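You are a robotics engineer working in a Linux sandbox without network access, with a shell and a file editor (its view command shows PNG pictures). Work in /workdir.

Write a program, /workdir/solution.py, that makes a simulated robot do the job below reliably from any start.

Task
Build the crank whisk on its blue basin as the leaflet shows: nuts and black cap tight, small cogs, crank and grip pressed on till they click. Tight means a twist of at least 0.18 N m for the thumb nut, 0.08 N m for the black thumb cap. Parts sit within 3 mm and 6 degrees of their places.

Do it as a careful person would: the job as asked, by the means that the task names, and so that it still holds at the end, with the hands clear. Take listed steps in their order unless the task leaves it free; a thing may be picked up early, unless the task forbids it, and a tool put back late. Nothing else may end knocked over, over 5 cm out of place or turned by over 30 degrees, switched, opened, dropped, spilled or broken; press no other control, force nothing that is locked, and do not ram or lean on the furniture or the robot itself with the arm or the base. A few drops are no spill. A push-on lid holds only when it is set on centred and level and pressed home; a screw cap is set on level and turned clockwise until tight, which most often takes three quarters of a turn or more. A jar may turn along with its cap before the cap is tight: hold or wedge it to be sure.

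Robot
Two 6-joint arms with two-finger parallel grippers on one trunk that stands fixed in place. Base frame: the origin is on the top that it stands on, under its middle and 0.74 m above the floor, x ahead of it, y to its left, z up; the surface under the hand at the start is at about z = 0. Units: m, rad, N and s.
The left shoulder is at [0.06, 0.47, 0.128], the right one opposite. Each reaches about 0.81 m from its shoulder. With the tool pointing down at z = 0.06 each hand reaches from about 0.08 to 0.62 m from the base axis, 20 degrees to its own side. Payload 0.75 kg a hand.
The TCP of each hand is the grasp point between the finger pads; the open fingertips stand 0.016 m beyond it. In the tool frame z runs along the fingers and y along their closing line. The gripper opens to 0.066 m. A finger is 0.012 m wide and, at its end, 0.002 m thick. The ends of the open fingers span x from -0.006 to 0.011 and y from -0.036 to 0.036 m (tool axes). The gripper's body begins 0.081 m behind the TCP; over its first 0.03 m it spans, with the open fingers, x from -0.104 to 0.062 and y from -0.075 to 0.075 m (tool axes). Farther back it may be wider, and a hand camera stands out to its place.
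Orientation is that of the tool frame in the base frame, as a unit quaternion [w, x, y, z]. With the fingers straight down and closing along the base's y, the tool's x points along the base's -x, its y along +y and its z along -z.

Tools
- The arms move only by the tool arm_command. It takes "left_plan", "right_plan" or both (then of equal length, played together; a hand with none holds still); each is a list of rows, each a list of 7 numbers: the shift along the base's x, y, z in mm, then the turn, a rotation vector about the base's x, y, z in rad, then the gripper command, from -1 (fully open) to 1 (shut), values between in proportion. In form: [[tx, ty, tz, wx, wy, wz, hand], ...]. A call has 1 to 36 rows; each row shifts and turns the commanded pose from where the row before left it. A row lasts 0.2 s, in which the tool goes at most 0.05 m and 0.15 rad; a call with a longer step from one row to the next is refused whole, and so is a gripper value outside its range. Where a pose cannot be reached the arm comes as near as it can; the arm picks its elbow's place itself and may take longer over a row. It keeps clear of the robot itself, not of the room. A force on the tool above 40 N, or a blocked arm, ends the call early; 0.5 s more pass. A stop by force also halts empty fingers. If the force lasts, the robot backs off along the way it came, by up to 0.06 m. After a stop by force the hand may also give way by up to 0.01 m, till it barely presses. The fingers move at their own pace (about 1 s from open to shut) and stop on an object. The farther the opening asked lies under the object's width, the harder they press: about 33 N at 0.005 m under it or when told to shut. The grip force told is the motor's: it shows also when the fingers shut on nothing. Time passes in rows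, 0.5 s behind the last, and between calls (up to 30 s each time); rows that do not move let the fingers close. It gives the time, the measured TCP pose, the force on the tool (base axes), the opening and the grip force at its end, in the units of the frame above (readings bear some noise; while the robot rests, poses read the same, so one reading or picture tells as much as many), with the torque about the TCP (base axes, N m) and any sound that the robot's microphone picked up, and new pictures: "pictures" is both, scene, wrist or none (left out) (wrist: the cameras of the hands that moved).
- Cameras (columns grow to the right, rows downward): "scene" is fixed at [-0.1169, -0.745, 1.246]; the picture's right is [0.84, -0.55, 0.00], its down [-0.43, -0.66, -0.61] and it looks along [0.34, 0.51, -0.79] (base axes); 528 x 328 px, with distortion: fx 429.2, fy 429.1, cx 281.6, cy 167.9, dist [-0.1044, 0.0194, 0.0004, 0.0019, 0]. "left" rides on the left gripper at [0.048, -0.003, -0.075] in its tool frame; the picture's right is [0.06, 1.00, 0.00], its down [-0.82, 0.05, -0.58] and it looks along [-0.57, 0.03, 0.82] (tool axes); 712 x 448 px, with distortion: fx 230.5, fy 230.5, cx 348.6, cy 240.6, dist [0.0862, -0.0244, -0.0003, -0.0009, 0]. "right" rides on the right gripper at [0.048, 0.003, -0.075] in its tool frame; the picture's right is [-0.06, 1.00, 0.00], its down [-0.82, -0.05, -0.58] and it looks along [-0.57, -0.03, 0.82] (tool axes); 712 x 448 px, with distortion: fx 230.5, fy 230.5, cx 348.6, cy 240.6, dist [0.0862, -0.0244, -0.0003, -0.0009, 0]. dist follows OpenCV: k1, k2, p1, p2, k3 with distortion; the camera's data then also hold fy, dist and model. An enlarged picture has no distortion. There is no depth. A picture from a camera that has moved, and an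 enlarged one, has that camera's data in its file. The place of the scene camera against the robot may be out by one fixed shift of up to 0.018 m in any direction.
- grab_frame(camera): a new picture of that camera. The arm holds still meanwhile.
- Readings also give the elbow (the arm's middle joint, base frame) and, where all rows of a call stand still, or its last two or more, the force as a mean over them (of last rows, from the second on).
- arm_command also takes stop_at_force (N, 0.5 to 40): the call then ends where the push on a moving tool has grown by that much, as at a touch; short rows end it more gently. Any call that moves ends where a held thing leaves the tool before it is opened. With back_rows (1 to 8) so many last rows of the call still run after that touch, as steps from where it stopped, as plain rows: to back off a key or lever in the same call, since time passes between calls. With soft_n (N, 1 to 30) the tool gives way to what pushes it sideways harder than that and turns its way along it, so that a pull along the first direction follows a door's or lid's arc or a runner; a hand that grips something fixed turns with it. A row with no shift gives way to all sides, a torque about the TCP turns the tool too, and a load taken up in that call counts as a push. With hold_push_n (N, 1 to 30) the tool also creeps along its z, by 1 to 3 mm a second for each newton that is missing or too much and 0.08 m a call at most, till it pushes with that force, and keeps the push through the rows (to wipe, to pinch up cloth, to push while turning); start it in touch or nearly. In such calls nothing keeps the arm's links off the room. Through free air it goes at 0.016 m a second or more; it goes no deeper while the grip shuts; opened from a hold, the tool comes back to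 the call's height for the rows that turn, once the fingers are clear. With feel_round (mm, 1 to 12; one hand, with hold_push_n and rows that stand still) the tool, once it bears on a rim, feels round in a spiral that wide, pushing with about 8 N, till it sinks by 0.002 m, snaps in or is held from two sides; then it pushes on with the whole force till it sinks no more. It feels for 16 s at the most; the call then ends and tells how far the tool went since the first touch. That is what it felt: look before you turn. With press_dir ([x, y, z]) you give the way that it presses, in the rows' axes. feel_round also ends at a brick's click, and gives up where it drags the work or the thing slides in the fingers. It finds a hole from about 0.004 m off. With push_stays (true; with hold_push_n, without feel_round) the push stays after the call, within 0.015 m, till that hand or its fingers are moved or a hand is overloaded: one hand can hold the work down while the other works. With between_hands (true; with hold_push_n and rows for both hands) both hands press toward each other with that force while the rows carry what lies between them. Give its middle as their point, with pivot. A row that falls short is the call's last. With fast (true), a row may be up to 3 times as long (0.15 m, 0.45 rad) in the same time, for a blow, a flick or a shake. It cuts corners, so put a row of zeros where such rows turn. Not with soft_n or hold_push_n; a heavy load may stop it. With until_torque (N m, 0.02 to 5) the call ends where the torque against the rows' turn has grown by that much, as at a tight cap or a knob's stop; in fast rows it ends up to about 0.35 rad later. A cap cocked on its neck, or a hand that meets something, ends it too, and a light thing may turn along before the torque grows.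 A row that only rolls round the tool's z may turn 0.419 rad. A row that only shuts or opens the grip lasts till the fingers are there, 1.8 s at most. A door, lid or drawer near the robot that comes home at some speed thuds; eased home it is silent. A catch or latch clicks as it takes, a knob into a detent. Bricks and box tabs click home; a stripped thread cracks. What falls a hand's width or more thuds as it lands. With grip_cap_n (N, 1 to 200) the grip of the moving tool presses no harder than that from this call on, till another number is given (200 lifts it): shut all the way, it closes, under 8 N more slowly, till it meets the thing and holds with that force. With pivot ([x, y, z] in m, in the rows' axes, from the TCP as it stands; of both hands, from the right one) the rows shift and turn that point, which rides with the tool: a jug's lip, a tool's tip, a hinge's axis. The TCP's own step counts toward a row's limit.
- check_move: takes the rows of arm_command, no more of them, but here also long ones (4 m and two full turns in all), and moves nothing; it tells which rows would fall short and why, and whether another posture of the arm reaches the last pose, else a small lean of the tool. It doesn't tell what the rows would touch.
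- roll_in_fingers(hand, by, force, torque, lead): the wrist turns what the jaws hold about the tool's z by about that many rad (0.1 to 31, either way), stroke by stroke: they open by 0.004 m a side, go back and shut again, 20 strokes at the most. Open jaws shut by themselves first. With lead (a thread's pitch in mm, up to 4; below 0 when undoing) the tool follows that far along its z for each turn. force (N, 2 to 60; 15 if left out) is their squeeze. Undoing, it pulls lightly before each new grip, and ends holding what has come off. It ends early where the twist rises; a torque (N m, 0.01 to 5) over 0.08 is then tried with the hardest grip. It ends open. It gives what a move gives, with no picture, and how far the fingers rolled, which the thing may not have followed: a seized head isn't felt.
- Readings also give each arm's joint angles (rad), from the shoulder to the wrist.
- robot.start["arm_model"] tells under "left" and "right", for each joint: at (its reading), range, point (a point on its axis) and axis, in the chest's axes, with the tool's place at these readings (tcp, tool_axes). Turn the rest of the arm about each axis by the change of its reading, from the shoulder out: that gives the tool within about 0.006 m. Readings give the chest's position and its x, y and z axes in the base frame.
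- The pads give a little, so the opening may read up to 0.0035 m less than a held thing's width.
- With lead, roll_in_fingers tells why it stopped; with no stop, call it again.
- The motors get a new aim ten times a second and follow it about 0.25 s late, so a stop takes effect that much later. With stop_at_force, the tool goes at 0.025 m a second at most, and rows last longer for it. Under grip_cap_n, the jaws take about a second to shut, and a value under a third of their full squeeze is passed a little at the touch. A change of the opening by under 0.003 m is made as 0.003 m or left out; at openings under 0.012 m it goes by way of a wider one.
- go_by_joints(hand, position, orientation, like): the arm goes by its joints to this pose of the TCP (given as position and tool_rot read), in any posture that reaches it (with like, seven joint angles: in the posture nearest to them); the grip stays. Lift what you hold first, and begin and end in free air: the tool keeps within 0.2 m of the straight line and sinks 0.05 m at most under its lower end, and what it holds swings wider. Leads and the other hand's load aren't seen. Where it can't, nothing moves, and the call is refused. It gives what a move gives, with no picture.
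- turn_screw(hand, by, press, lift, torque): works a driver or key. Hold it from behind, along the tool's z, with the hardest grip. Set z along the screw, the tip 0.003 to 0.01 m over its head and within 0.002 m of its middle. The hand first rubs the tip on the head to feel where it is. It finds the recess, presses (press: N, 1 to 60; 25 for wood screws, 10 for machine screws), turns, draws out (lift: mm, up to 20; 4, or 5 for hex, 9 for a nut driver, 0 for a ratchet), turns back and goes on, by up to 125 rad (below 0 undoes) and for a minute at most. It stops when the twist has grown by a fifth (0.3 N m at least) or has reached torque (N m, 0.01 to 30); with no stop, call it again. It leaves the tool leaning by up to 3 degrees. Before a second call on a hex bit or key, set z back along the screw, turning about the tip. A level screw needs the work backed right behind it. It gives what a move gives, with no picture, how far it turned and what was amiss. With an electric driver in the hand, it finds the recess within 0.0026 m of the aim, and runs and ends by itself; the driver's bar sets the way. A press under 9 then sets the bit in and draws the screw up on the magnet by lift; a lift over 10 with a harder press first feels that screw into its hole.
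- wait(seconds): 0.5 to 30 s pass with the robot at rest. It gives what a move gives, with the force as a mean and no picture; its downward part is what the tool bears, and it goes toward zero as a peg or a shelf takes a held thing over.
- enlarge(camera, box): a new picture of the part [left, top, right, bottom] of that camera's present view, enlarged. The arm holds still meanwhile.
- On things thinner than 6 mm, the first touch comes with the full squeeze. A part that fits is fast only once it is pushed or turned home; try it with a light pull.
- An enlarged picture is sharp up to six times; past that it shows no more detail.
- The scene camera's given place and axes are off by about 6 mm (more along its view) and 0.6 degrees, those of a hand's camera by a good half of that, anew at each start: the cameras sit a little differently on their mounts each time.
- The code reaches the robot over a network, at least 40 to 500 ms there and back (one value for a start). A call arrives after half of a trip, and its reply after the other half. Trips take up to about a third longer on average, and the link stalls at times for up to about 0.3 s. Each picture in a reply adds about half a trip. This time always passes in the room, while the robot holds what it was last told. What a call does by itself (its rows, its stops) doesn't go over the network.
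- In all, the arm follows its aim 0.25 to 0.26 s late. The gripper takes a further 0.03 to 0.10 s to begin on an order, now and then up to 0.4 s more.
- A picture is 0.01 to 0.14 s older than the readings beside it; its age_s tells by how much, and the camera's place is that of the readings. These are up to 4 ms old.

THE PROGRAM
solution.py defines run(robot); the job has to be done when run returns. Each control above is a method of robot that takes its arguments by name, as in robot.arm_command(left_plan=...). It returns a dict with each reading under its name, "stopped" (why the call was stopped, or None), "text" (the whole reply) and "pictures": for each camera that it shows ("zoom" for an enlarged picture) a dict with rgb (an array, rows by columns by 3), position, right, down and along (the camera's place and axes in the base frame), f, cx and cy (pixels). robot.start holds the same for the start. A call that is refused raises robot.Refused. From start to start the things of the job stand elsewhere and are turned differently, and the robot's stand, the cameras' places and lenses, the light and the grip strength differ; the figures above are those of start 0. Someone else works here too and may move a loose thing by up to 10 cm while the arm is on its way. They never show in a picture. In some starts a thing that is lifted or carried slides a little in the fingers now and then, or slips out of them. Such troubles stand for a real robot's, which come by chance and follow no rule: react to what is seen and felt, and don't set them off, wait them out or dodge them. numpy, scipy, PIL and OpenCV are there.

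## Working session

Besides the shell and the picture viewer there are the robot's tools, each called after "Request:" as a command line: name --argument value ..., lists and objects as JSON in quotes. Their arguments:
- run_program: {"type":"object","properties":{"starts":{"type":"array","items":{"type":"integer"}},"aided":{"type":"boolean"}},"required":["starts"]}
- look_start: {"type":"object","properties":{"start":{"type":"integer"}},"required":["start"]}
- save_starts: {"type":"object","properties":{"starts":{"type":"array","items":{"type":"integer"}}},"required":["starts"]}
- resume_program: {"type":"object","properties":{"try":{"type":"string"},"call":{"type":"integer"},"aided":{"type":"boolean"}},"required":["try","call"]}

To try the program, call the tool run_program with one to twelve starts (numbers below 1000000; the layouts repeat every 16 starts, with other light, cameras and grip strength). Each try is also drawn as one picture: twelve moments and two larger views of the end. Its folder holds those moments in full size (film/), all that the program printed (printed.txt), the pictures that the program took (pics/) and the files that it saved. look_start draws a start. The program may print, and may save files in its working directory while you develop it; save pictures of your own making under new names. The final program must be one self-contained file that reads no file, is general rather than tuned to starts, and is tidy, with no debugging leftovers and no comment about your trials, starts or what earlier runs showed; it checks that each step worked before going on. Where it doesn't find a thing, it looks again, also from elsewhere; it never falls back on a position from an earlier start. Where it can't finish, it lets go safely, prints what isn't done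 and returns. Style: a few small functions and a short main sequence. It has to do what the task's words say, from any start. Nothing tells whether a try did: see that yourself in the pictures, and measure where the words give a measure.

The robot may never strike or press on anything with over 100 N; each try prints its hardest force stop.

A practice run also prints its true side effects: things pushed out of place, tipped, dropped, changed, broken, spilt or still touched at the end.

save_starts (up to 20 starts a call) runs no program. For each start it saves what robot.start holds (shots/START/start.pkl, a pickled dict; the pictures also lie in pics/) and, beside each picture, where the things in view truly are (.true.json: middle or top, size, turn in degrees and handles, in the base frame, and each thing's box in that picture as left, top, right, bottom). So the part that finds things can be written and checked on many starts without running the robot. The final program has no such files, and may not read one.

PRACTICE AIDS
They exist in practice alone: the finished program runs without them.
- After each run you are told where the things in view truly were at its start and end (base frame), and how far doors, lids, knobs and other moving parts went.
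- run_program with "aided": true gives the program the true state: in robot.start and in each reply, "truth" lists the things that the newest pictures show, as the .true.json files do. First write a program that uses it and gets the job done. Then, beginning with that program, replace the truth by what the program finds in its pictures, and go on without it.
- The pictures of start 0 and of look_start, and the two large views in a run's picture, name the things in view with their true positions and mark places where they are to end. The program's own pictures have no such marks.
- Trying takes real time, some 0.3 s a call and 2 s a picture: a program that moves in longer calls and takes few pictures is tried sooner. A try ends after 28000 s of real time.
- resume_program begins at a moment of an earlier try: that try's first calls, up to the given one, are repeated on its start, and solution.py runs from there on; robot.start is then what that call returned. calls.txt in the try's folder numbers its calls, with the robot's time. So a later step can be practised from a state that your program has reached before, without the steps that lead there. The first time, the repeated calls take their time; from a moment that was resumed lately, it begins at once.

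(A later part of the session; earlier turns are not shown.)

```bash
cd /workdir && wc -l dev/*.py && cat dev/core.py dev/arm.py
```

```text
   286 dev/act.py
    52 dev/aided.py
   190 dev/arm.py
    19 dev/armfit.py
    48 dev/bundle.py
   253 dev/core.py
    87 dev/dbg.py
    23 dev/ds.py
   161 dev/find.py
    30 dev/geo.py
    18 dev/kin.py
    11 dev/kk.py
    50 dev/lib.py
    47 dev/main.py
    14 dev/mont.py
   132 dev/move.py
   138 dev/parts.py
    83 dev/plan.py
    77 dev/see.py
    56 dev/shapes.py
    21 dev/sol_aided.py
    27 dev/sol_dev.py
    33 dev/sol_survey.py
    15 dev/stats.py
    37 dev/sv.py
    39 dev/vis.py
    93 dev/work.py
  2040 total
"""Lengths are in mm."""
from functools import lru_cache

import cv2
import numpy as np
from numpy.linalg import inv, norm
from scipy.spatial import ConvexHull, cKDTree
from scipy.spatial.transform import Rotation

X, Y, Z = np.eye(3)
from dbg import *  # DEV
cv2.setNumThreads(1)

class Failed(Exception):
    """A step that did not work."""

# ---------------------------------------------------------------- poses

def unit(v):
    return v / np.maximum(norm(v, axis=-1, keepdims=True), 1e-12)

def turn(rotvec):
    v = np.array(rotvec, float)
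    return Rotation.from_rotvec(v.reshape(-1, 3)).as_matrix().reshape(v.shape + (3,))

def about(axis, angle):
    return turn(np.multiply.outer(angle, axis))

def pose(p=(0, 0, 0), R=np.eye(3)):
    T = np.zeros(np.broadcast_shapes(np.shape(p)[:-1], R.shape[:-2]) + (4, 4))
    T[..., :3, :3], T[..., :3, 3], T[..., 3, 3] = R, p, 1
    return T

def apply(T, P):
    return np.asarray(P) @ np.swapaxes(T[..., :3, :3], -1, -2) + (T[:, None, :3, 3] if T.ndim > 2 else T[:3, 3])

def nudge(T, step):
    """T shifted by step[:3] and turned about its own origin by step[3:]."""
    return pose(T[..., :3, 3] + step[..., :3], turn(step[..., 3:]) @ T[..., :3, :3])

def raised(T, by):
    return pose(np.multiply.outer(by, Z)) @ T

def gap(A, B):
    """The step that nudges B to A."""
    R = A[..., :3, :3] @ np.swapaxes(B[..., :3, :3], -1, -2)
    twist = Rotation.from_matrix(R.reshape(-1, 3, 3)).as_rotvec().reshape(R.shape[:-1])
    return np.concatenate([A[..., :3, 3] - B[..., :3, 3], twist], -1)

def between(A, B, n):
    return nudge(A, np.linspace(0, gap(B, A), n))

def best_few(places, scores, n, apart):
    """Indices of the highest scores whose places lie apart."""
    chosen, scores = [], scores.copy()
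    while len(chosen) < n and scores.max() > -np.inf:
        chosen.append(scores.argmax())
        scores[norm(places - places[chosen[-1]], axis=1) < apart] = -np.inf
    return chosen

# ---------------------------------------------------------------- shapes

def ring(r, z, x=0, y=0, n=32):
    a = np.arange(n) * 2 * np.pi / n
    return np.c_[x + r * np.cos(a), y + r * np.sin(a), np.full(n, z)]

def lathe(*profile, x=0, y=0, n=32):
    """Rings of a turned body; the profile (r, z) runs out, up and in."""
    return np.array([ring(r, z, x, y, n) for r, z in profile])

def prism(corners, *heights):
    edge = np.array(corners, float)
    middle = np.tile(edge.mean(0), (len(edge), 1))
    rings = [(middle, heights[0]), *((edge, z) for z in heights), (middle, heights[-1])]
    return np.array([np.c_[c, np.full(len(c), z)] for c, z in rings])

def box(x0, x1, y0, y1, z0, z1):
    return prism([(x0, y0), (x1, y0), (x1, y1), (x0, y1)], z0, z1)

def star(count, *marks):
    """Corners of a toothed wheel; marks are (part of the pitch, radius)."""
    return [r * about(Z, 2 * np.pi * (k + part) / count)[:2, 0] for k in range(count) for part, r in marks]

def hole(r, z, x=0, y=0, under=False):
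    return lathe((r, z), (0, z), x=x, y=y)[::-1 if under else 1]

def wire(r, *bends):
    """A round wire through these points (x, z)."""
    P = np.array([(x, 0, z) for x, z in bends])
    out = np.cross(Y, unit(np.gradient(P, axis=0)))
    return P[:, None] + ring(r, 0, n=11)[:, :2] @ np.stack([out, np.tile(Y, (len(P), 1))], 1)

class Shape:
    """Bodies given as stacks of rings; keeps their faces and points along their edges."""
    def __init__(self, *bodies, spacing=1.5):
        quads, edges = [], []
        for g in bodies:
            nxt = np.roll(g, -1, 1)
            q = np.stack([g[:-1], nxt[:-1], nxt[1:], g[1:]], 2)
            n = unit(np.cross(q[:, :, 2] - q[:, :, 0], q[:, :, 3] - q[:, :, 1]))
            quads.append(np.concatenate([q, n[:, :, None]], 2).reshape(-1, 5, 3))
            rim = np.stack([g, nxt, np.r_[n[:1], n], np.r_[n, n[-1:]]], 2)
            side = np.stack([g[:-1], g[1:], np.roll(n, 1, 1), n], 2)
            open_end = np.zeros(rim.shape[:2], bool)
            open_end[[0, -1]] = True
            for e, sharp in ((rim, open_end), (side, False)):
                sharp = sharp | ((e[:, :, 2] * e[:, :, 3]).sum(-1) < .8)
                edges.append(np.c_[e.reshape(-1, 12), sharp.ravel()])
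        quads, edges = np.concatenate(quads), np.concatenate(edges)
        self.faces, self.normals = quads[:, :4], quads[:, 4]
        run = edges[:, 3:6] - edges[:, :3]
        ends = np.cumsum(norm(run, axis=1))
        marks = np.arange(spacing / 2, ends[-1], spacing)
        k = np.searchsorted(ends, marks)
        self.along = unit(run[k])
        self.points = edges[k, 3:6] - self.along * (ends[k] - marks)[:, None]
        self.n1, self.n2, self.sharp = edges[k, 6:9], edges[k, 9:12], edges[k, 12] > 0
        self.edge_of, self.raw, self.frac = k, edges, 1 - (ends[k] - marks) / norm(run[k], axis=1)  # DEV

    def hides(self, eye, P, margin=.7):
        """Which of the points P the shape hides from the eye."""
        Q = self.faces - eye
        height = (self.normals * Q[:, 0]).sum(1)
        front = height < 0
        Q, rays = Q[front], P - eye
        walls = np.cross(Q, np.roll(Q, -1, 1))
        inside = np.ones((len(P), len(Q)), bool)
        for k in range(4):
            inside &= rays @ walls[:, k].T <= 1e-6
        short = rays * (1 - margin / norm(rays, axis=1, keepdims=True))
        return (inside & (short @ self.normals[front].T < height[front])).any(1)

    def outline(self, eye):
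        """Indices of the points that lie on a contour or a crease that faces the eye."""
        to_eye = eye - self.points
        a, b = (to_eye * self.n1).sum(1) > 0, (to_eye * self.n2).sum(1) > 0
        return np.flatnonzero((a != b) | (self.sharp & a))

# ---------------------------------------------------------------- pictures

def pyramid(image):
    levels = [image]
    for _ in range(4):
        levels.append(cv2.pyrDown(levels[-1]))
    return levels

def disc(radius):
    return cv2.getStructuringElement(cv2.MORPH_ELLIPSE, (2 * int(radius) + 1,) * 2)

class View:
    """A picture without distortion, and the pose of its camera."""
    def __init__(self, rgb, f, centre, T, screens=()):
        self.rgb, self.f, self.centre, self.T, self.screens = rgb, f, np.array(centre), T, list(screens)
        log = np.log(rgb.astype(np.float32) + 12)
        mix = np.float32([[.33, .34, .33], [1, -1, 0], [.4, .4, -.8]])
        self.levels, self.grain = pyramid(cv2.transform(log, mix)), None

    def pixels(self, P):
        C = apply(inv(self.T), P)
        return C[..., :2] / np.maximum(C[..., 2:], 1) * self.f + self.centre

    def inside(self, uv, margin=3):
        return ((uv > margin) & (uv < np.array(self.rgb.shape[1::-1]) - margin)).all(-1)

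    def ground(self, uv, z):
        """Where the rays through these pixels come down to the height z."""
        rays = np.concatenate([(uv - self.centre) / self.f, np.ones_like(uv[..., :1])], -1) @ self.T[:3, :3].T
        return self.T[:3, 3] + rays * ((z - self.T[2, 3]) / np.minimum(rays[..., 2], -.01))[..., None]

    def covered(self, things, margin):
        """Mask of the pixels within a margin of these (shape, pose)."""
        mask = np.zeros(self.rgb.shape[:2], np.uint8)
        for shape, T in things:
            for face in np.int32(self.pixels(apply(T, shape.faces.reshape(-1, 3)))).reshape(-1, 4, 2):
                cv2.fillConvexPoly(mask, face, 1)
        return cv2.dilate(mask, disc(margin)) > 0

    def edges(self, shape, T, most=400):
        """Points and directions of the edges of the shape at T that show in this picture."""
        eye = apply(inv(T), self.T[:3, 3])
        k = shape.outline(eye)
        k = k[self.inside(self.pixels(apply(T, shape.points[k])))]
        length = np.cumsum(norm(np.cross(shape.along[k], unit(shape.points[k] - eye)), axis=1))
        k = k[np.diff(np.floor(length / max(1, len(k) / most / 2)), prepend=0) > 0]
        k = k[~shape.hides(eye, shape.points[k])]
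        for other, at in self.screens:
            k = k[~other.hides(apply(inv(at), self.T[:3, 3]), apply(inv(at) @ T, shape.points[k]))]
        self.last_k = k  # DEV
        return apply(T, shape.points[k]), shape.along[k] @ T[:3, :3].T

    def match(self, P, D, level):
        """How well each set of edge points P with directions D lies along the picture's edges."""
        if not self.grain:
            gx, gy = (cv2.Sobel(self.levels[0], -1, *d, scale=.25) for d in ((1, 0), (0, 1)))
            xx, yy, xy = (gx * gx).sum(2), (gy * gy).sum(2), (gx * gy).sum(2)
            self.grain = pyramid(np.dstack([yy - xx, -2 * xy]) / (xx + yy + .12 ** 2)[..., None])
        uv = self.pixels(P)
        u, v = np.moveaxis(unit(self.pixels(P + .1 * D) - uv), -1, 0)
        g = cv2.remap(self.grain[level], np.float32(uv / 2 ** level), None, cv2.INTER_LINEAR)
        return (g[..., 0] * (u * u - v * v) + g[..., 1] * 2 * u * v).mean(-1)

    def profile(self, P, D, level, reach):
        """Where edges lie across the model's edges, and how these offsets follow a shift of P.

        Gives offsets (pixels of that level), their strengths and the gradient of the offset."""
        uv, scale = self.pixels(P), 2 ** level
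        along = unit(self.pixels(P + .1 * D) - uv)
        across = along[:, ::-1] * [1, -1]
        steps = np.arange(-reach - 2, reach + 3)
        line = uv[:, None] / scale + steps[:, None] * across[:, None]
        colour = sum(cv2.remap(self.levels[level], np.float32(line + t * along[:, None]), None,
                               cv2.INTER_LINEAR, borderMode=cv2.BORDER_REPLICATE) for t in (-3, -1.5, 0, 1.5, 3)) / 5
        g = norm(colour[:, 2:] - colour[:, :-2], axis=2)
        before, here, after = g[:, :-2], g[:, 1:-1], g[:, 2:]
        peak = (here > before) & (here >= after)
        offsets = steps[2:-2] + peak * .5 * (after - before) / np.maximum(2 * here - before - after, 1e-6)
        strength = peak * here ** 2 / (here ** 2 + .08 ** 2)
        shift = np.stack([((self.pixels(P + .01 * e) - uv) * across).sum(1) for e in np.eye(3)], 1) * 100 / scale
        return offsets, strength, shift

def fit(shape, T, views, reach, prior=None, rounds=2):
    """Pose of the shape near T whose edges lie on those in the views.

    reach: how far off (mm) the edges may be at first. prior(T): residuals that the pose has to keep small.
    Gives the pose, the share of the edges found, and the information matrix of the pose."""
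    scale = [v.f / norm(T[:3, 3] - v.T[:3, 3]) for v in views]
    top = max(0, min(4, int(np.ceil(np.log2(reach * max(scale) / 7)))))
    score, H = 0, np.zeros((6, 6))
    for level in [*range(top, 0, -1), *[0] * rounds]:
        rows = []
        for v, s in zip(views, scale):
            P, D = v.edges(shape, T)
            if len(P):
                offsets, strength, shift = v.profile(P, D, max(0, level - int(np.log2(max(scale) / s))), 7)
                rows.append((offsets, strength, np.c_[shift, np.cross(P - T[:3, 3], shift)]))
        if not rows:
            return T, 0, H
        offsets, strength, J = map(np.concatenate, zip(*rows))
        r0, Jp = np.zeros(0), np.zeros((0, 6))
        if prior:
            r0 = prior(T)
            Jp = np.stack([(prior(nudge(T, e * 1e-4)) - r0) * 1e4 for e in np.eye(6)], 1)
        step = np.zeros(6)
        for width in (4, 3, 2.2, 1.6, 1.2, 1) if level == top else (2.5, 1.8, 1.3, 1, 1):
            for _ in range(2):
                w = strength * np.exp(-.5 * ((offsets - (J @ step)[:, None]) / width) ** 2)
                total = w.sum(1)
                target, trust = (w * offsets).sum(1) / (total + 1e-9), total / (total + .25) / 12
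                H = J.T @ (J * trust[:, None])
                damp = np.diag([1e-3] * 3 + [3] * 3)
                step = np.linalg.solve(H + Jp.T @ Jp + damp, J.T @ (trust * target) - Jp.T @ r0)
        T, score = nudge(T, step), w.max(1).mean()
    return T, score, H
from core import *  # DEV

# ---------------------------------------------------------------- the arms

UPPER, BEND, FORE, HAND = 305.85, .196, 300., 199.7
LIMITS = np.array([[-2.6, -1.7, .42, -2.3, .3, -2.85], [2.6, 1.15, 2.82, 2.3, 2.05, 2.85]])
PLAY = np.array([3, 17, 4, 2, 2, 2.5]) / 1000      # how far a moving joint trails its command
SAG = np.array([0, -18, 0, 0, -6, 0]) / 1000       # and how far the weight holds it off
SHOULDER, WRIST, ROLL = np.eye(6)[1], np.eye(6)[3:], np.eye(6)[5]
DOWN = np.diag([-1., 1, -1])
OPEN = 66
FINGER_TIP = [(-26.2, -16.5, 17.1, 4.1, 20.45), (16.1, -1.2, 8.8, -.15, 1.37), (16.1, 3.8, 3.8, .6, .6)]
FINGER_HULL = [(-70, -33, 31, 6, 52), (-52, -27, 30, 5, 50), (-42, -23, 27, 4, 45), (-30, -19, 20, 3.4, 24),
               (16.8, -1.7, 9.4, -.7, 2), (16.8, 3.8, 3.8, .6, .6)]

def forward(q):
    """Tool pose, from the shoulder, at these joint angles."""
    q = np.moveaxis(q, -1, 0)
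    upper, fore = about(Z, q[0]) @ about(Y, np.array([q[1] + BEND, q[1] + q[2]]))
    tool = fore @ about(Z, q[3]) @ about(Y, q[4]) @ about(Z, q[5])
    return pose(upper @ Z * UPPER + fore @ Z * FORE + tool @ Z * HAND, tool)

def inverse(T):
    """Joint angles for this tool pose; out of reach, those of the all but stretched arm."""
    x, y, z = np.moveaxis(T[..., :3, 3] - T[..., :3, 2] * HAND, -1, 0)
    d, waist, rise = np.minimum(norm([x, y, z], axis=0), 603), np.arctan2(y, x), np.arctan2(np.hypot(x, y), z)
    a, b = (np.arccos(np.clip((u * u + d * d - v * v) / (2 * u * d), -1, 1)) for u, v in ((UPPER, FORE), (FORE, UPPER)))
    M = about(Y, -rise - b) @ about(Z, -waist) @ T[..., :3, :3]
    return np.stack([waist, rise - a - BEND, a + b + BEND, np.arctan2(M[..., 1, 2], M[..., 0, 2]),
                     np.arccos(np.clip(M[..., 2, 2], -1, 1)), np.arctan2(M[..., 2, 1], -M[..., 2, 0])], -1)

PARKED = inverse(pose([210, 0, 190], about(Y, -.15) @ DOWN))

def jaws(width, sections):
    """Rings of the two fingers, from sections (z, x0, x1, y0, y1) of one that is shut."""
    one = np.array([[(x0, y0, z), (x1, y0, z), (x1, y1, z), (x0, y1, z)] for z, x0, x1, y0, y1 in sections])
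    one = one + Y * width / 2
    return one, (one * [1, -1, 1])[:, ::-1]

def camera_pose(picture):
    axes = np.array([picture['right'], picture['down'], picture['along']]).T
    return pose(1000 * np.array(picture['position']), Rotation.from_matrix(axes).as_matrix())

class Arm:
    """One arm with its hand camera. Poses are those in the room: the readings, corrected by what it has seen."""
    DOUBT = np.r_[50, 50, 10, .015, .015, .1, .01, .01, [.04] * 3, [4] * 3, [.007] * 3]

    def __init__(self, robot, side):
        self.robot, self.side = robot, side
        self.shoulder = pose(1000 * (np.array(robot.start['arm_model'][side]['point'][1]) + robot.start['chest position']))
        self.pads = pose(Y * (-1.1 if side == 'left' else 1.1))       # the middle of the jaws in the tool frame
        self.lens = robot.start['pictures'][side]
        self.base, self.sightings = self.shoulder, []
        self.errors = np.zeros(17)                                    # of the base, five joints and the camera's mount
        self.opening, self.play, self.clicked = OPEN, np.zeros(6), False
        self.part = self.held = None                                  # what it carries, and its pose in the hand
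        self.read(robot.start)
        self.order, self.sure = self.q + SAG, False                   # the joint angles that it was last told
        self.mount = inv(self.shoulder @ forward(self.q)) @ camera_pose(self.lens)

    def read(self, reply):
        w, x, y, z = reply[self.side + '_tool_rot']
        T = pose(1000 * np.array(reply[self.side + '_position']), Rotation.from_quat([x, y, z, w]).as_matrix())
        self.reply, self.q, self.width = reply, inverse(inv(self.shoulder) @ T), 1000 * reply[self.side + '_width']
        if self.part:
            self.part.T = self.tool() @ self.held
        return reply

    def flange(self, q, errors):
        return nudge(self.base, errors[:6]) @ forward(q + np.r_[0, errors[6:11]])

    def tool(self, q=None):
        return self.flange(self.q if q is None else q, self.errors) @ self.pads

    def camera(self, q, errors):
        return self.flange(q, errors) @ nudge(self.mount, errors[11:])

    def joints(self, T):
        return inverse(inv(nudge(self.base, self.errors[:6])) @ T @ inv(self.pads)) - np.r_[0, self.errors[6:11]]

    def heading(self, P):
        x, y = np.moveaxis(P - self.base[:3, 3] - self.errors[:3], -1, 0)[:2]
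        return np.arctan2(y, x)

    def lever(self, T):
        return norm((T[:3, 3] - self.base[:3, 3])[:2])

    def facing(self, P, distance, lean, swing=0., roll=0.):
        """Tool pose at which the camera sees P from that distance, clear of the fingers."""
        R = about(Z, self.heading(P) + swing) @ about(Y, -np.asarray(lean)) @ DOWN @ about(Z, roll + swing)
        return pose(P - R @ (self.mount[:3, 3] + distance * unit(Z - .1 * X)), R)

    def slack(self, T):
        """How far (rad) the joints stay from their limits at T."""
        q = self.joints(T)
        return np.minimum(q - LIMITS[0], LIMITS[1] - q).min(-1)

    def send(self, orders, **options):
        """Give the arm these joint angles, one a row. Tells whether it went through them all."""
        T = forward(np.array([self.order, *orders]))
        plan = [[*map(float, row), max(-1., 1 - 2 * float(self.opening) / OPEN)] for row in gap(T[1:], T[:-1])]
        reply = self.read(self.robot.arm_command(**{self.side + '_plan': plan}, **options))
        if extra(reply): log('    >>', reply['t'], extra(reply))  # DEV
        self.order = orders[-1]
        self.clicked |= 'snap' in reply['text'] or 'click' in reply['text']
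        if reply['stopped'] or 'out of reach' in reply['text'] or 'hold_push_n' in options:
            self.order, self.sure, self.play = self.q + SAG, False, np.zeros(6)
        if self.part and 'left the tool' in reply['text']:
            raise Failed(f'the {self.part.kind.name} has slipped out')
        return not reply['stopped']

    def relax(self):
        """Tell the arm to stand where it stands. That ends any push, and what it was last told is known again."""
        self.order, self.sure, self.play = np.clip(self.q + SAG, *LIMITS + [[-.1], [.1]]), True, np.zeros(6)
        T = self.shoulder @ forward(self.order)
        self.read(self.robot.go_by_joints(hand=self.side, position=(T[:3, 3] / 1000).tolist(),
                                          orientation=np.roll(Rotation.from_matrix(T[:3, :3]).as_quat(), 1).tolist()))
        log('    relax', (self.order - self.q) * 1000, extra(self.reply))  # DEV

    def stay(self, rows=1, **options):
        return self.send([self.order] * rows, **options)

    def follow(self, path, speed=1., **options):
        """Go through these joint angles, each joint led by its play. Tells whether it went unhindered."""
        if not self.sure:
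            self.relax()
        orders, reached = [self.order], self.q
        for q in path:
            moves = abs(q - reached) > .0012
            step, play = (q - reached) * moves, np.where(moves, np.sign(q - reached), self.play)
            orders += [*np.linspace(orders[-1], orders[-1] + step + PLAY * (play - self.play), int(abs(step).max() / .1) + 2)[1:]]
            reached, self.play = reached + step, play
        orders = np.array(orders)
        steps = gap(forward(orders[1:]), forward(orders[:-1]))
        most = .135 if np.ptp(orders[:, :5], axis=0).any() else .4
        rows = np.r_[0, np.cumsum(np.maximum(norm(steps[:, :3], axis=1) / 44, norm(steps[:, 3:], axis=1) / most) + 1e-6)]
        marks = np.linspace(0, rows[-1], int(rows[-1] / speed) + 2)[1:]
        orders = np.stack([np.interp(marks, rows, joint) for joint in orders.T], 1)
        return all(self.send(orders[k:k + 36], **options) for k in range(0, len(orders), 36))

    def slide(self, T, speed=.5, **options):
        """Go straight to T."""
        n = int(norm(gap(T, self.tool()) * [1, 1, 1, 200, 200, 200]) / 25) + 2
        return self.follow(self.joints(between(self.tool(), T, n)[1:]), speed, **options)

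    def park(self):
        self.follow(np.linspace(self.q, PARKED, 8))

    def set_jaws(self, width):
        self.opening = min(width, OPEN)
        self.stay()

    def settle(self):
        self.read(self.robot.wait(seconds=.5))

    def look(self, P, screens=()):
        """An enlarged picture that holds the points P."""
        C = apply(inv(self.camera(self.q, self.errors)), P)
        ray = C[:, :2] / np.maximum(C[:, 2:], 1)
        r2 = np.minimum((ray ** 2).sum(1, keepdims=True), 2)
        k1, k2 = self.lens['dist'][:2]
        uv = ray * (1 + k1 * r2 + k2 * r2 ** 2) * self.lens['f'] + [self.lens['cx'], self.lens['cy']]
        full = np.array(self.lens['rgb'].shape[1::-1])
        low, high = np.clip([uv.min(0), uv.max(0)], 0, full)
        size = full * np.clip(((high - low) / full).max(), 1 / 6, 1)
        corner = np.clip((low + high - size) / 2, 0, full - size)
        picture = self.robot.enlarge(camera=self.side, box=np.r_[corner, corner + size].astype(int).tolist())['pictures']['zoom']
        view = View(picture['rgb'], picture['f'], (picture['cx'], picture['cy']), self.camera(self.q, self.errors),
                    [(Shape(*jaws(self.width, FINGER_HULL), spacing=20), self.tool()), *screens])
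        view.q = self.q
        return view

    def calibrate(self, view, seen, known, H):
        """Learn from a view in which a thing seems to be at `seen` and is at `known` (None: it is the fingers)."""
        noise = np.diag(np.r_[[.3] * 3, [.002] * 3] ** 2)
        weight = np.linalg.cholesky(inv(inv(H + np.diag([1e-4] * 3 + [1] * 3)) + noise)).T
        self.sightings.append((view.q, view.T, seen, self.pads if known is None else known, weight, known is None))
        q, eyes, seen, known, weight, in_hand = map(np.array, zip(*self.sightings))

        def misfit(errors):
            things = np.where(in_hand[:, None, None], self.flange(q, errors) @ known, known)
            off = gap(eyes @ inv(self.camera(q, errors)) @ things, seen)
            return np.r_[(weight @ off[..., None]).ravel(), errors / self.DOUBT]

        for _ in range(3):
            r = misfit(self.errors)
            J = np.stack([misfit(self.errors + e * 1e-3) - r for e in np.diag(self.DOUBT)], 1) * 1e3
            trust = np.r_[np.repeat(1 / (1 + (r[:-17].reshape(-1, 6) ** 2).mean(1) / 25), 6), np.ones(17)]
            self.errors = self.errors - self.DOUBT * np.linalg.solve(J.T @ (J * trust[:, None]), J.T @ (r * trust))
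        self.last_misfit = np.sqrt((r[:-17].reshape(-1, 6) ** 2).mean(1))  # DEV
```

```bash
cd /workdir && cat dev/parts.py dev/move.py
```

```text
from arm import *  # DEV

# ---------------------------------------------------------------- the things
# The room's frame: its origin is on the table under the basin, x leads away from the robot, y along the basin's ears.

BOARD_TOP, RIM, STUD, PEG = 12, 95.5, 97, 34
BOARD = box(-165, 165, -460.5, 460.5, 0, 11.4)
ANY_WAY = range(0, 360, 15)

def off_board(P):
    """How far these points lie outside the board's outline."""
    return (abs(P[..., :2]) - BOARD.max((0, 1))[:2]).max(-1)

def over_ground(P):
    """How far these points lie from table and board."""
    return np.minimum(P[..., 2], np.maximum(P[..., 2] - BOARD_TOP, off_board(P)))

def stable_turns(corners, is_round):
    """The turns in which a body with these corners, counted from its weight's middle, lies still on a level top."""
    planes = ConvexHull(corners).equations
    down, height = planes[:, :3], planes[:, 3]
    down = down[(-height[:, None] * down @ down.T + height).max(1) < .03]
    tilts = np.arccos(np.clip(-down[:, 2], -1, 1))
    kinds = np.c_[tilts, down[:, :2] * (not is_round)]
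    first = best_few(kinds, -tilts, 9, .2)
    return turn(unit(np.cross(Z, down[first]) + 1e-6 * Y) * tilts[first, None])

class Kind:
    """A kind of thing, in its own frame: the origin is at its foot, and z is up once it is in its place.

    colour: its log brightness, redness and yellowness.
    folds: how often its look repeats in a turn. ways: the turns about z in which it fits its place.
    holds: (point, width, directions of the jaws in degrees, cost) for where it can be taken.
    on, seats: the part that it goes on, and its places there.
    heights: over its seat, where it is clear of all, where its fit gets narrow, and where it comes to rest by itself.
    aside: how far along its x it keeps off till it is down at the narrow fit.
    crown: (height, width) at which the fingertips press it home. torque: what makes it tight."""
    def __init__(self, name, bodies, colour=(0, 0, 0), folds=1, ways=(0,), holds=(), on=None, seats=(), heights=(0, 0, 0),
                 aside=0, crown=None, torque=0):
        self.name, self.bodies, self.colour, self.holds = name, bodies, colour, holds
        self.on, self.seats, self.aside, self.crown, self.torque = on, seats, aside, crown, torque
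        self.clear, self.narrow, self.rest = heights
        self.ways, self.round = pose(R=about(Z, np.radians(ways))), len(ways) > 2
        self.phases = np.arange(3 if folds > 2 else 1) * 2 * np.pi / 3 / folds
        self.vivid = norm(colour[1:]) > .5
        corners = np.concatenate([b.reshape(-1, 3) for b in bodies])
        self.middle = (corners.min(0) + corners.max(0)) / 2
        self.radius = norm(corners - self.middle, axis=1).max()
        self.shape = Shape(*bodies, spacing=.5 + self.radius / 120)
        cells = np.unique(np.round(self.shape.points / (3 + self.radius / 40)), axis=0, return_index=True)[1]
        self.dots = self.shape.points[cells]
        self.postures = stable_turns(corners - self.dots.mean(0), self.round)

def teeth(count, root, tip):
    return prism(star(count, (-.26, root), (-.105, tip), (.105, tip), (.26, root)), 0, 10)

def segment(r, chord):
    a = np.linspace(-1, 1, 13) * np.arccos(chord / r)
    return np.c_[r * np.cos(a), r * np.sin(a)]

def at_both_ends(*bodies):
    return [b * [side, side, 1] for b in bodies for side in (1, -1)]

def pair(y, z):
    return [pose([0, y, z]), pose([0, -y, z])]

LEAFLET = Kind('leaflet', [prism([(-96.5, 0), (96.5, 0), (37.5, 265)], *np.linspace(-210, 210, 22)) @ about(X, -np.pi / 2)])
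STANDS = Kind('stands', [*(box(-50, 30, y - 6, y + 6, 0, 12) for y in (235, 365)),
                         *(lathe((4, 0), (4, 20), (0, 20), x=98, y=y, n=12) for y in (199, 299))])
PEDESTAL = Kind('pedestal', [lathe((112, 0), (112, 20), (112, 40), (112, 55), (92, 65), *((74, z) for z in range(70, 200, 20)), (0, 190))])
MAST = Kind('mast', [np.array([ring(58, z, -60 - max(0, z - 100) * .4, 0, 20) for z in range(0, 330, 20)])])
BASIN = Kind('basin', [
    lathe((66.4, 0), (66.4, 6), (71, 6.2), (74.35, 23), (77.85, 95.8), (73.4, 95.8), (70.8, 25), (67.1, 12), (0, 12), n=64),
    *at_both_ends(box(-19.9, 19.9, 74, 112.7, 85.3, 94.6), lathe((3, 94.6), (3, 119), (2.4, 119.8), (0, 119.8), y=STUD, n=16))])
BEATER = Kind('beater', [
    lathe((4.4, 3), (4.4, 1), (5.4, 0), (8, 0), (8, 24), (5, 29), (5, 61.7), (7.5, 61.7), (7.5, 69.7), (5, 69.7),
          (5, 93.3), (4, 93.3), (4, 108.4), (2, 112), (0, 112), n=24),
    *(wire(.9, (7, 5.6), (17, 8), (24.45, 14.8), (27.5, 26.5), (25.55, 40.5), (18, 54.7), (6.5, 66.3)) @ about(Z, k * np.pi / 4)
      for k in range(8))],
    colour=(4.55, .08, .12), folds=8, ways=ANY_WAY, holds=[(Z * 84, 10, [0], 0), (Z * 101, 8, [0], 8)],
    on=BASIN, seats=pair(-PEG, 12), heights=(100, 22, 0))
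BRIDGE = Kind('bridge', [
    box(-28.1, 28.1, -112.1, 112.1, 0, 10.1), lathe((4.9, 10), (4.9, 62.7), (2.9, 62.7), (2.9, 72), (1.5, 74), (0, 74), n=16),
    *at_both_ends(box(-27.9, 27.9, 59.8, 63.4, 10, 14.5), hole(3.45, 10.1, y=STUD), hole(5.4, 10.1, y=PEG))],
    colour=(5.3, .03, .03), folds=2, ways=(0, 180),
    holds=[(Z * 40, 10, [-15, 0, 15], 0), (Z * 50, 10, [45, 90, 135], 12), (Z * 6, 56, [90], 12)],
    on=BASIN, seats=[pose(Z * RIM)], heights=(48, 28.5, 0))
NUT = Kind('thumb nut', [
    prism(star(18, (0, 14), (.5, 13.3)), 5.6, 15.5), lathe((3.3, 0), (6.5, 0), (7, .5), (7, 5.6)), hole(3.3, 15.5)],
    colour=(4.45, .27, .87), folds=18, ways=ANY_WAY, holds=[(Z * 10.5, 28, [0], 0), (Z * 7, 28, [0], 8)],
    on=BRIDGE, seats=pair(STUD, 10), heights=(28, 14.5, 6), torque=.18)
COG = Kind('small cog', [
    teeth(14, 12.35, 15.35), lathe((9.5, 10), (9.5, 19.4), (8.9, 20), (4.35, 20), (4.35, 10)), hole(5.35, 0, under=True)],
    colour=(4.7, .2, 1), folds=14, ways=ANY_WAY, holds=[(Z * 18, 19, [0], 0), (Z * 5, 28, [0], 8)],
    on=BRIDGE, seats=pair(PEG, 10.5), heights=(32, 17, 5), crown=(20, 10))
DRIVE = Kind('drive cog', [
    teeth(20, 18.4, 21.3), lathe((11, 10), (11, 39.4), (10.4, 40), (8, 40), (8, 50), (6.85, 52), (5.45, 52), (5.45, 10))],
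    colour=(4.45, .64, 1), folds=20, ways=ANY_WAY, holds=[(Z * 31, 22, [0], 0), (Z * 5, 40, [0], 12)],
    on=BRIDGE, seats=[pose(Z * 10)], heights=(78, 53, 0))
HOUSING = Kind('housing', [
    box(-27.9, 27.9, -58, 58, 0, 27.8), hole(11.9, 27.8), box(-25, 25, -55, 55, 0, 1)[:2]],
    colour=(4.55, -.75, -.31), folds=2, ways=(0, 180), holds=[(Z * 18, 56, [90], 0)],
    on=BRIDGE, seats=[pose(Z * 10)], heights=(78, 15, 0))
CRANK = Kind('crank', [
    lathe((8.4, 0), (14, 0), (14, 10.8), (8.4, 10.8), (8.4, 0)), box(12, 63.4, -7.8, 7.8, .3, 8.3),
    lathe((4, 8.3), (4, 27.2), (2.5, 29.7), (0, 29.7), x=54.7, n=16)],
    colour=(4.9, .04, .05),
    holds=[(Z * 7, 28, [*range(-30, 31, 15), *range(150, 211, 15)], 0), ((30, 0, 6), 16, [0, 180], 10), ((54.7, 0, 20), 8, ANY_WAY[::3], 15)],
    on=BRIDGE, seats=[pose(Z * 50, about(Z, -np.pi / 2))], heights=(38, 12, 5), crown=(10.8, 21))
GRIP = Kind('grip', [
    lathe((4.4, 6), (4.4, .6), (5, 0), (10.3, 0), (11, .7), (11, 22), (13.4, 25.9), (13.5, 29.5), (12.9, 31.9), (9.5, 35.3), (0, 37.3))],
    colour=(4.4, 1.06, .5), ways=ANY_WAY, holds=[(Z * 16, 24, [0], 0)],
    on=CRANK, seats=[pose([54.7, 0, 8.5])], heights=(35, 21, 5), crown=(36.5, 10))
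CAP = Kind('thumb cap', [
    prism(star(12, *((k / 6, 13.05 + .55 * np.cos(k * np.pi / 3)) for k in range(6))), 0, 16.6), hole(3.3, 0, under=True)],
    colour=(4, .03, .01), folds=12, ways=ANY_WAY, holds=[(Z * 13, 26, [0], 0), (Z * 7, 26, [0], 8)],
    on=BRIDGE, seats=[pose(Z * 63)], heights=(25, 11, 5), torque=.08)
GUARD = Kind('guard', [
    prism(segment(78.5, 29), 7, 10.1), prism(segment(70, 29.9), 0, 7), box(46, 57, -15, 15, 10.1, 27.2)],
    colour=(5.2, .04, .03),
    holds=[((51.5, 0, 21), 11, [90, 270], 0), ((51.5, 0, 21), 30, [0, 180], 0), ((53.7, 0, 7), 49.5, [90, 270], 15)],
    on=BASIN, seats=[pose([side, 0, RIM - 7], about(Z, a)) for side, a in ((1, 0), (-1, np.pi))], heights=(32, 8, 0), aside=20)
STEPS = [BEATER, BRIDGE, NUT, COG, DRIVE, HOUSING, CRANK, GRIP, CAP, GUARD]
FRAME = [BASIN, BRIDGE, HOUSING]
BENCH = Shape(BOARD, *(body + Z * BOARD_TOP for body in BASIN.bodies), spacing=2.5)

class Part:
    """A thing and where it was last seen; its seat once it is on one, and whether it is fast there."""
    def __init__(self, kind, T, seat=None):
        self.kind, self.T, self.seat, self.fast = kind, T, seat, False

    @property
    def middle(self):
        return apply(self.T, self.kind.middle)

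    @property
    def dots(self):
        return apply(self.T, self.kind.dots)
from parts import *  # DEV

# ---------------------------------------------------------------- the work place

class Shop:
    """The arms, and all that they know of the room."""
    def __init__(self, robot):
        self.arms = [Arm(robot, side) for side in ('left', 'right')]
        self.basin = Part(BASIN, pose(Z * BOARD_TOP), pose())
        self.leaflet = Part(LEAFLET, pose([283, -270, 0]))
        self.parts = [self.basin, self.leaflet, Part(STANDS, pose(Z * BOARD_TOP))]
        self.lead = self.parts[-1].middle       # where a search begins
        self.chance = 0                         # how much the choices vary, so that a mishap is not repeated

    def things(self):
        """The parts, and the arms' pedestals with the mast between them."""
        feet = [(arm.base[:3, 3] + arm.errors[:3]) * [1, 1, 0] for arm in self.arms]
        return [*self.parts, *(Part(PEDESTAL, pose(foot)) for foot in feet), Part(MAST, pose(np.mean(feet, 0)))]

    def cloud(self, but=None):
        return np.float32(np.concatenate([p.dots for p in self.things() if p is not but]))

    def screens(self, part, *more):
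        """What may hide some of the part."""
        return [(p.kind.shape, p.T) for p in self.parts
                if p not in (part, *more) and norm(p.middle - part.middle) < p.kind.radius + part.kind.radius + 40]

    def fitted(self, kind=None):
        return [p for p in self.parts if p.seat is not None and kind in (None, p.kind)]

    def loose(self, kind):
        return [p for p in self.parts if p.seat is None and p.kind is kind]

    def lacks(self, *kinds):
        return any(len(self.fitted(kind) + self.loose(kind)) < len(kind.seats) for kind in kinds)

    def place(self, kind, seat):
        return self.fitted(kind.on)[0].T @ seat

    def note(self, part):
        """Note a part that was found, in place of the nearest of its kind if they have to be the same."""
        twin = min(self.loose(part.kind), key=lambda p: norm(p.middle - part.middle), default=None)
        if twin and (norm(twin.middle - part.middle) < 12 or not self.lacks(part.kind)):
            self.parts.remove(twin)
        if self.lacks(part.kind):
            self.parts.append(part)

    def lose(self, part):
        self.parts.remove(part)
        self.lead = part.middle * [1, 1, 0]

    def vary(self, cost):
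        return cost + self.chance * np.random.exponential(1, np.shape(cost))

# ---------------------------------------------------------------- keeping clear

HAND_BODY = [box(-36, 36, -80, 80, -120, -76), box(30, 68, -20, 20, -110, -67),
             box(-114, -25, -38, 38, -168, -98), box(-38, 38, -38, 38, -240, -115)]
FINGER = [(-81, -29, 29, 6, 28), (-55, -29, 29, 6, 28), (-26, -17, 21, 3.5, 21), (16.3, -1.4, 9, -.2, 2), (16.3, 3, 4, .5, 1)]

def floor(P):
    return BOARD_TOP * (off_board(P) < 2)

class Hull:
    """Convex bodies that ride with the tool."""
    def __init__(self, *bodies):
        self.corners = np.concatenate([b.reshape(-1, 3) for b in bodies])
        self.planes = [np.float32(np.unique(ConvexHull(b.reshape(-1, 3)).equations.round(3), axis=0)) for b in bodies]

    def clearance(self, T, cloud):
        """Distance from the table and from the points of the cloud, at each of the tool poses T."""
        corners = apply(T, self.corners)
        free = (corners[..., 2] - floor(corners)).min(-1)
        tree = np.ascontiguousarray(cloud[((cloud > corners.min((0, 1)) - 25) & (cloud < corners.max((0, 1)) + 25)).all(1)].T)
        for k, back in enumerate(np.float32(inv(T))):
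            P = tree[:, ((tree > corners[k].min(0)[:, None] - 25) & (tree < corners[k].max(0)[:, None] + 25)).all(0)]
            P = back[:3, :3] @ P + back[:3, 3:]
            free[k] = min(free[k], *((planes[:, :3] @ P + planes[:, 3:]).max(0).min(initial=25) for planes in self.planes))
        return free

@lru_cache
def hand(width):
    return Hull(*HAND_BODY, *jaws(min(width, OPEN), FINGER))

def laden(arm):
    """The hand as it is, with what it carries."""
    load = [apply(arm.held, arm.part.kind.dots)] if arm.part else []
    return Hull(*HAND_BODY, *jaws(max(arm.width, arm.opening), FINGER), *load)

def strain(arm, T):
    """How awkward these tool poses are for the arm."""
    q = arm.joints(T)
    slack = np.minimum(q - LIMITS[0], LIMITS[1] - q)
    lean = np.arccos(np.clip(-T[..., 2, 2], -1, 1))
    return ((np.maximum(2.5 - slack / [.1, .1, .22, .1, .15, .1], 0) ** 2).sum(-1)
            + .08 * q[..., 5] ** 2 + 2 * lean ** 2 + 1e3 * (slack.min(-1) < .02))

def hoist(arm, T, height):
    """Joint angles from T straight up to that height; where the arm is too short for it, the shoulder tilts it up."""
    wanted = raised(T, np.linspace(0, max(0, height - T[2, 3]), 6))
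    q = np.clip(arm.joints(wanted), *LIMITS)
    return q - np.outer((wanted - arm.tool(q))[:, 2, 3] / arm.lever(T), SHOULDER)

def carry(arm, T, cloud):
    """Go to T by the lowest way that keeps clear: up, across and down."""
    hull = laden(arm)
    for extra_height in (0, 50, 100):
        ways = []
        for height in np.linspace(min(T[2, 3], arm.tool()[2, 3]) + extra_height, 400, 14):
            up, down = hoist(arm, arm.tool(), height), hoist(arm, T, height)
            path = np.r_[up[1:-1], np.linspace(up[-1], down[-1], 20), down[-2::-1]]
            poses = arm.tool(path)
            away = np.minimum(*(norm(gap(poses, A) * [1, 1, .3, 150, 150, 150], axis=1) for A in (arm.tool(), poses[-1])))
            ways.append(((hull.clearance(poses, cloud) - np.minimum(away / 2, 20)).min(), path))
            if ways[-1][0] > 0:
                break
        spare, path = max(ways, key=lambda way: round(way[0]))
        log('  travel', arm.side, T[:3, 3], 'spare', spare, 'top', arm.tool(path)[:, 2, 3].max())  # DEV
        if spare < -14:
            raise Failed('no way is clear')
        if arm.follow(path[:-5]) and arm.follow(path[-5:], .7) and norm(gap(arm.tool(), arm.tool(path[-1]))[:3]) < 20:
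            return
    raise Failed('the arm was held up on its way')

def park(shop, arm):
    if norm(arm.q - PARKED) > .2:
        carry(arm, arm.tool(PARKED), shop.cloud(arm.part))

def travel(shop, arm, T):
    """Go to T, with the other arm out of the way."""
    park(shop, shop.arms[arm is shop.arms[0]])
    carry(arm, T, shop.cloud(arm.part))
```

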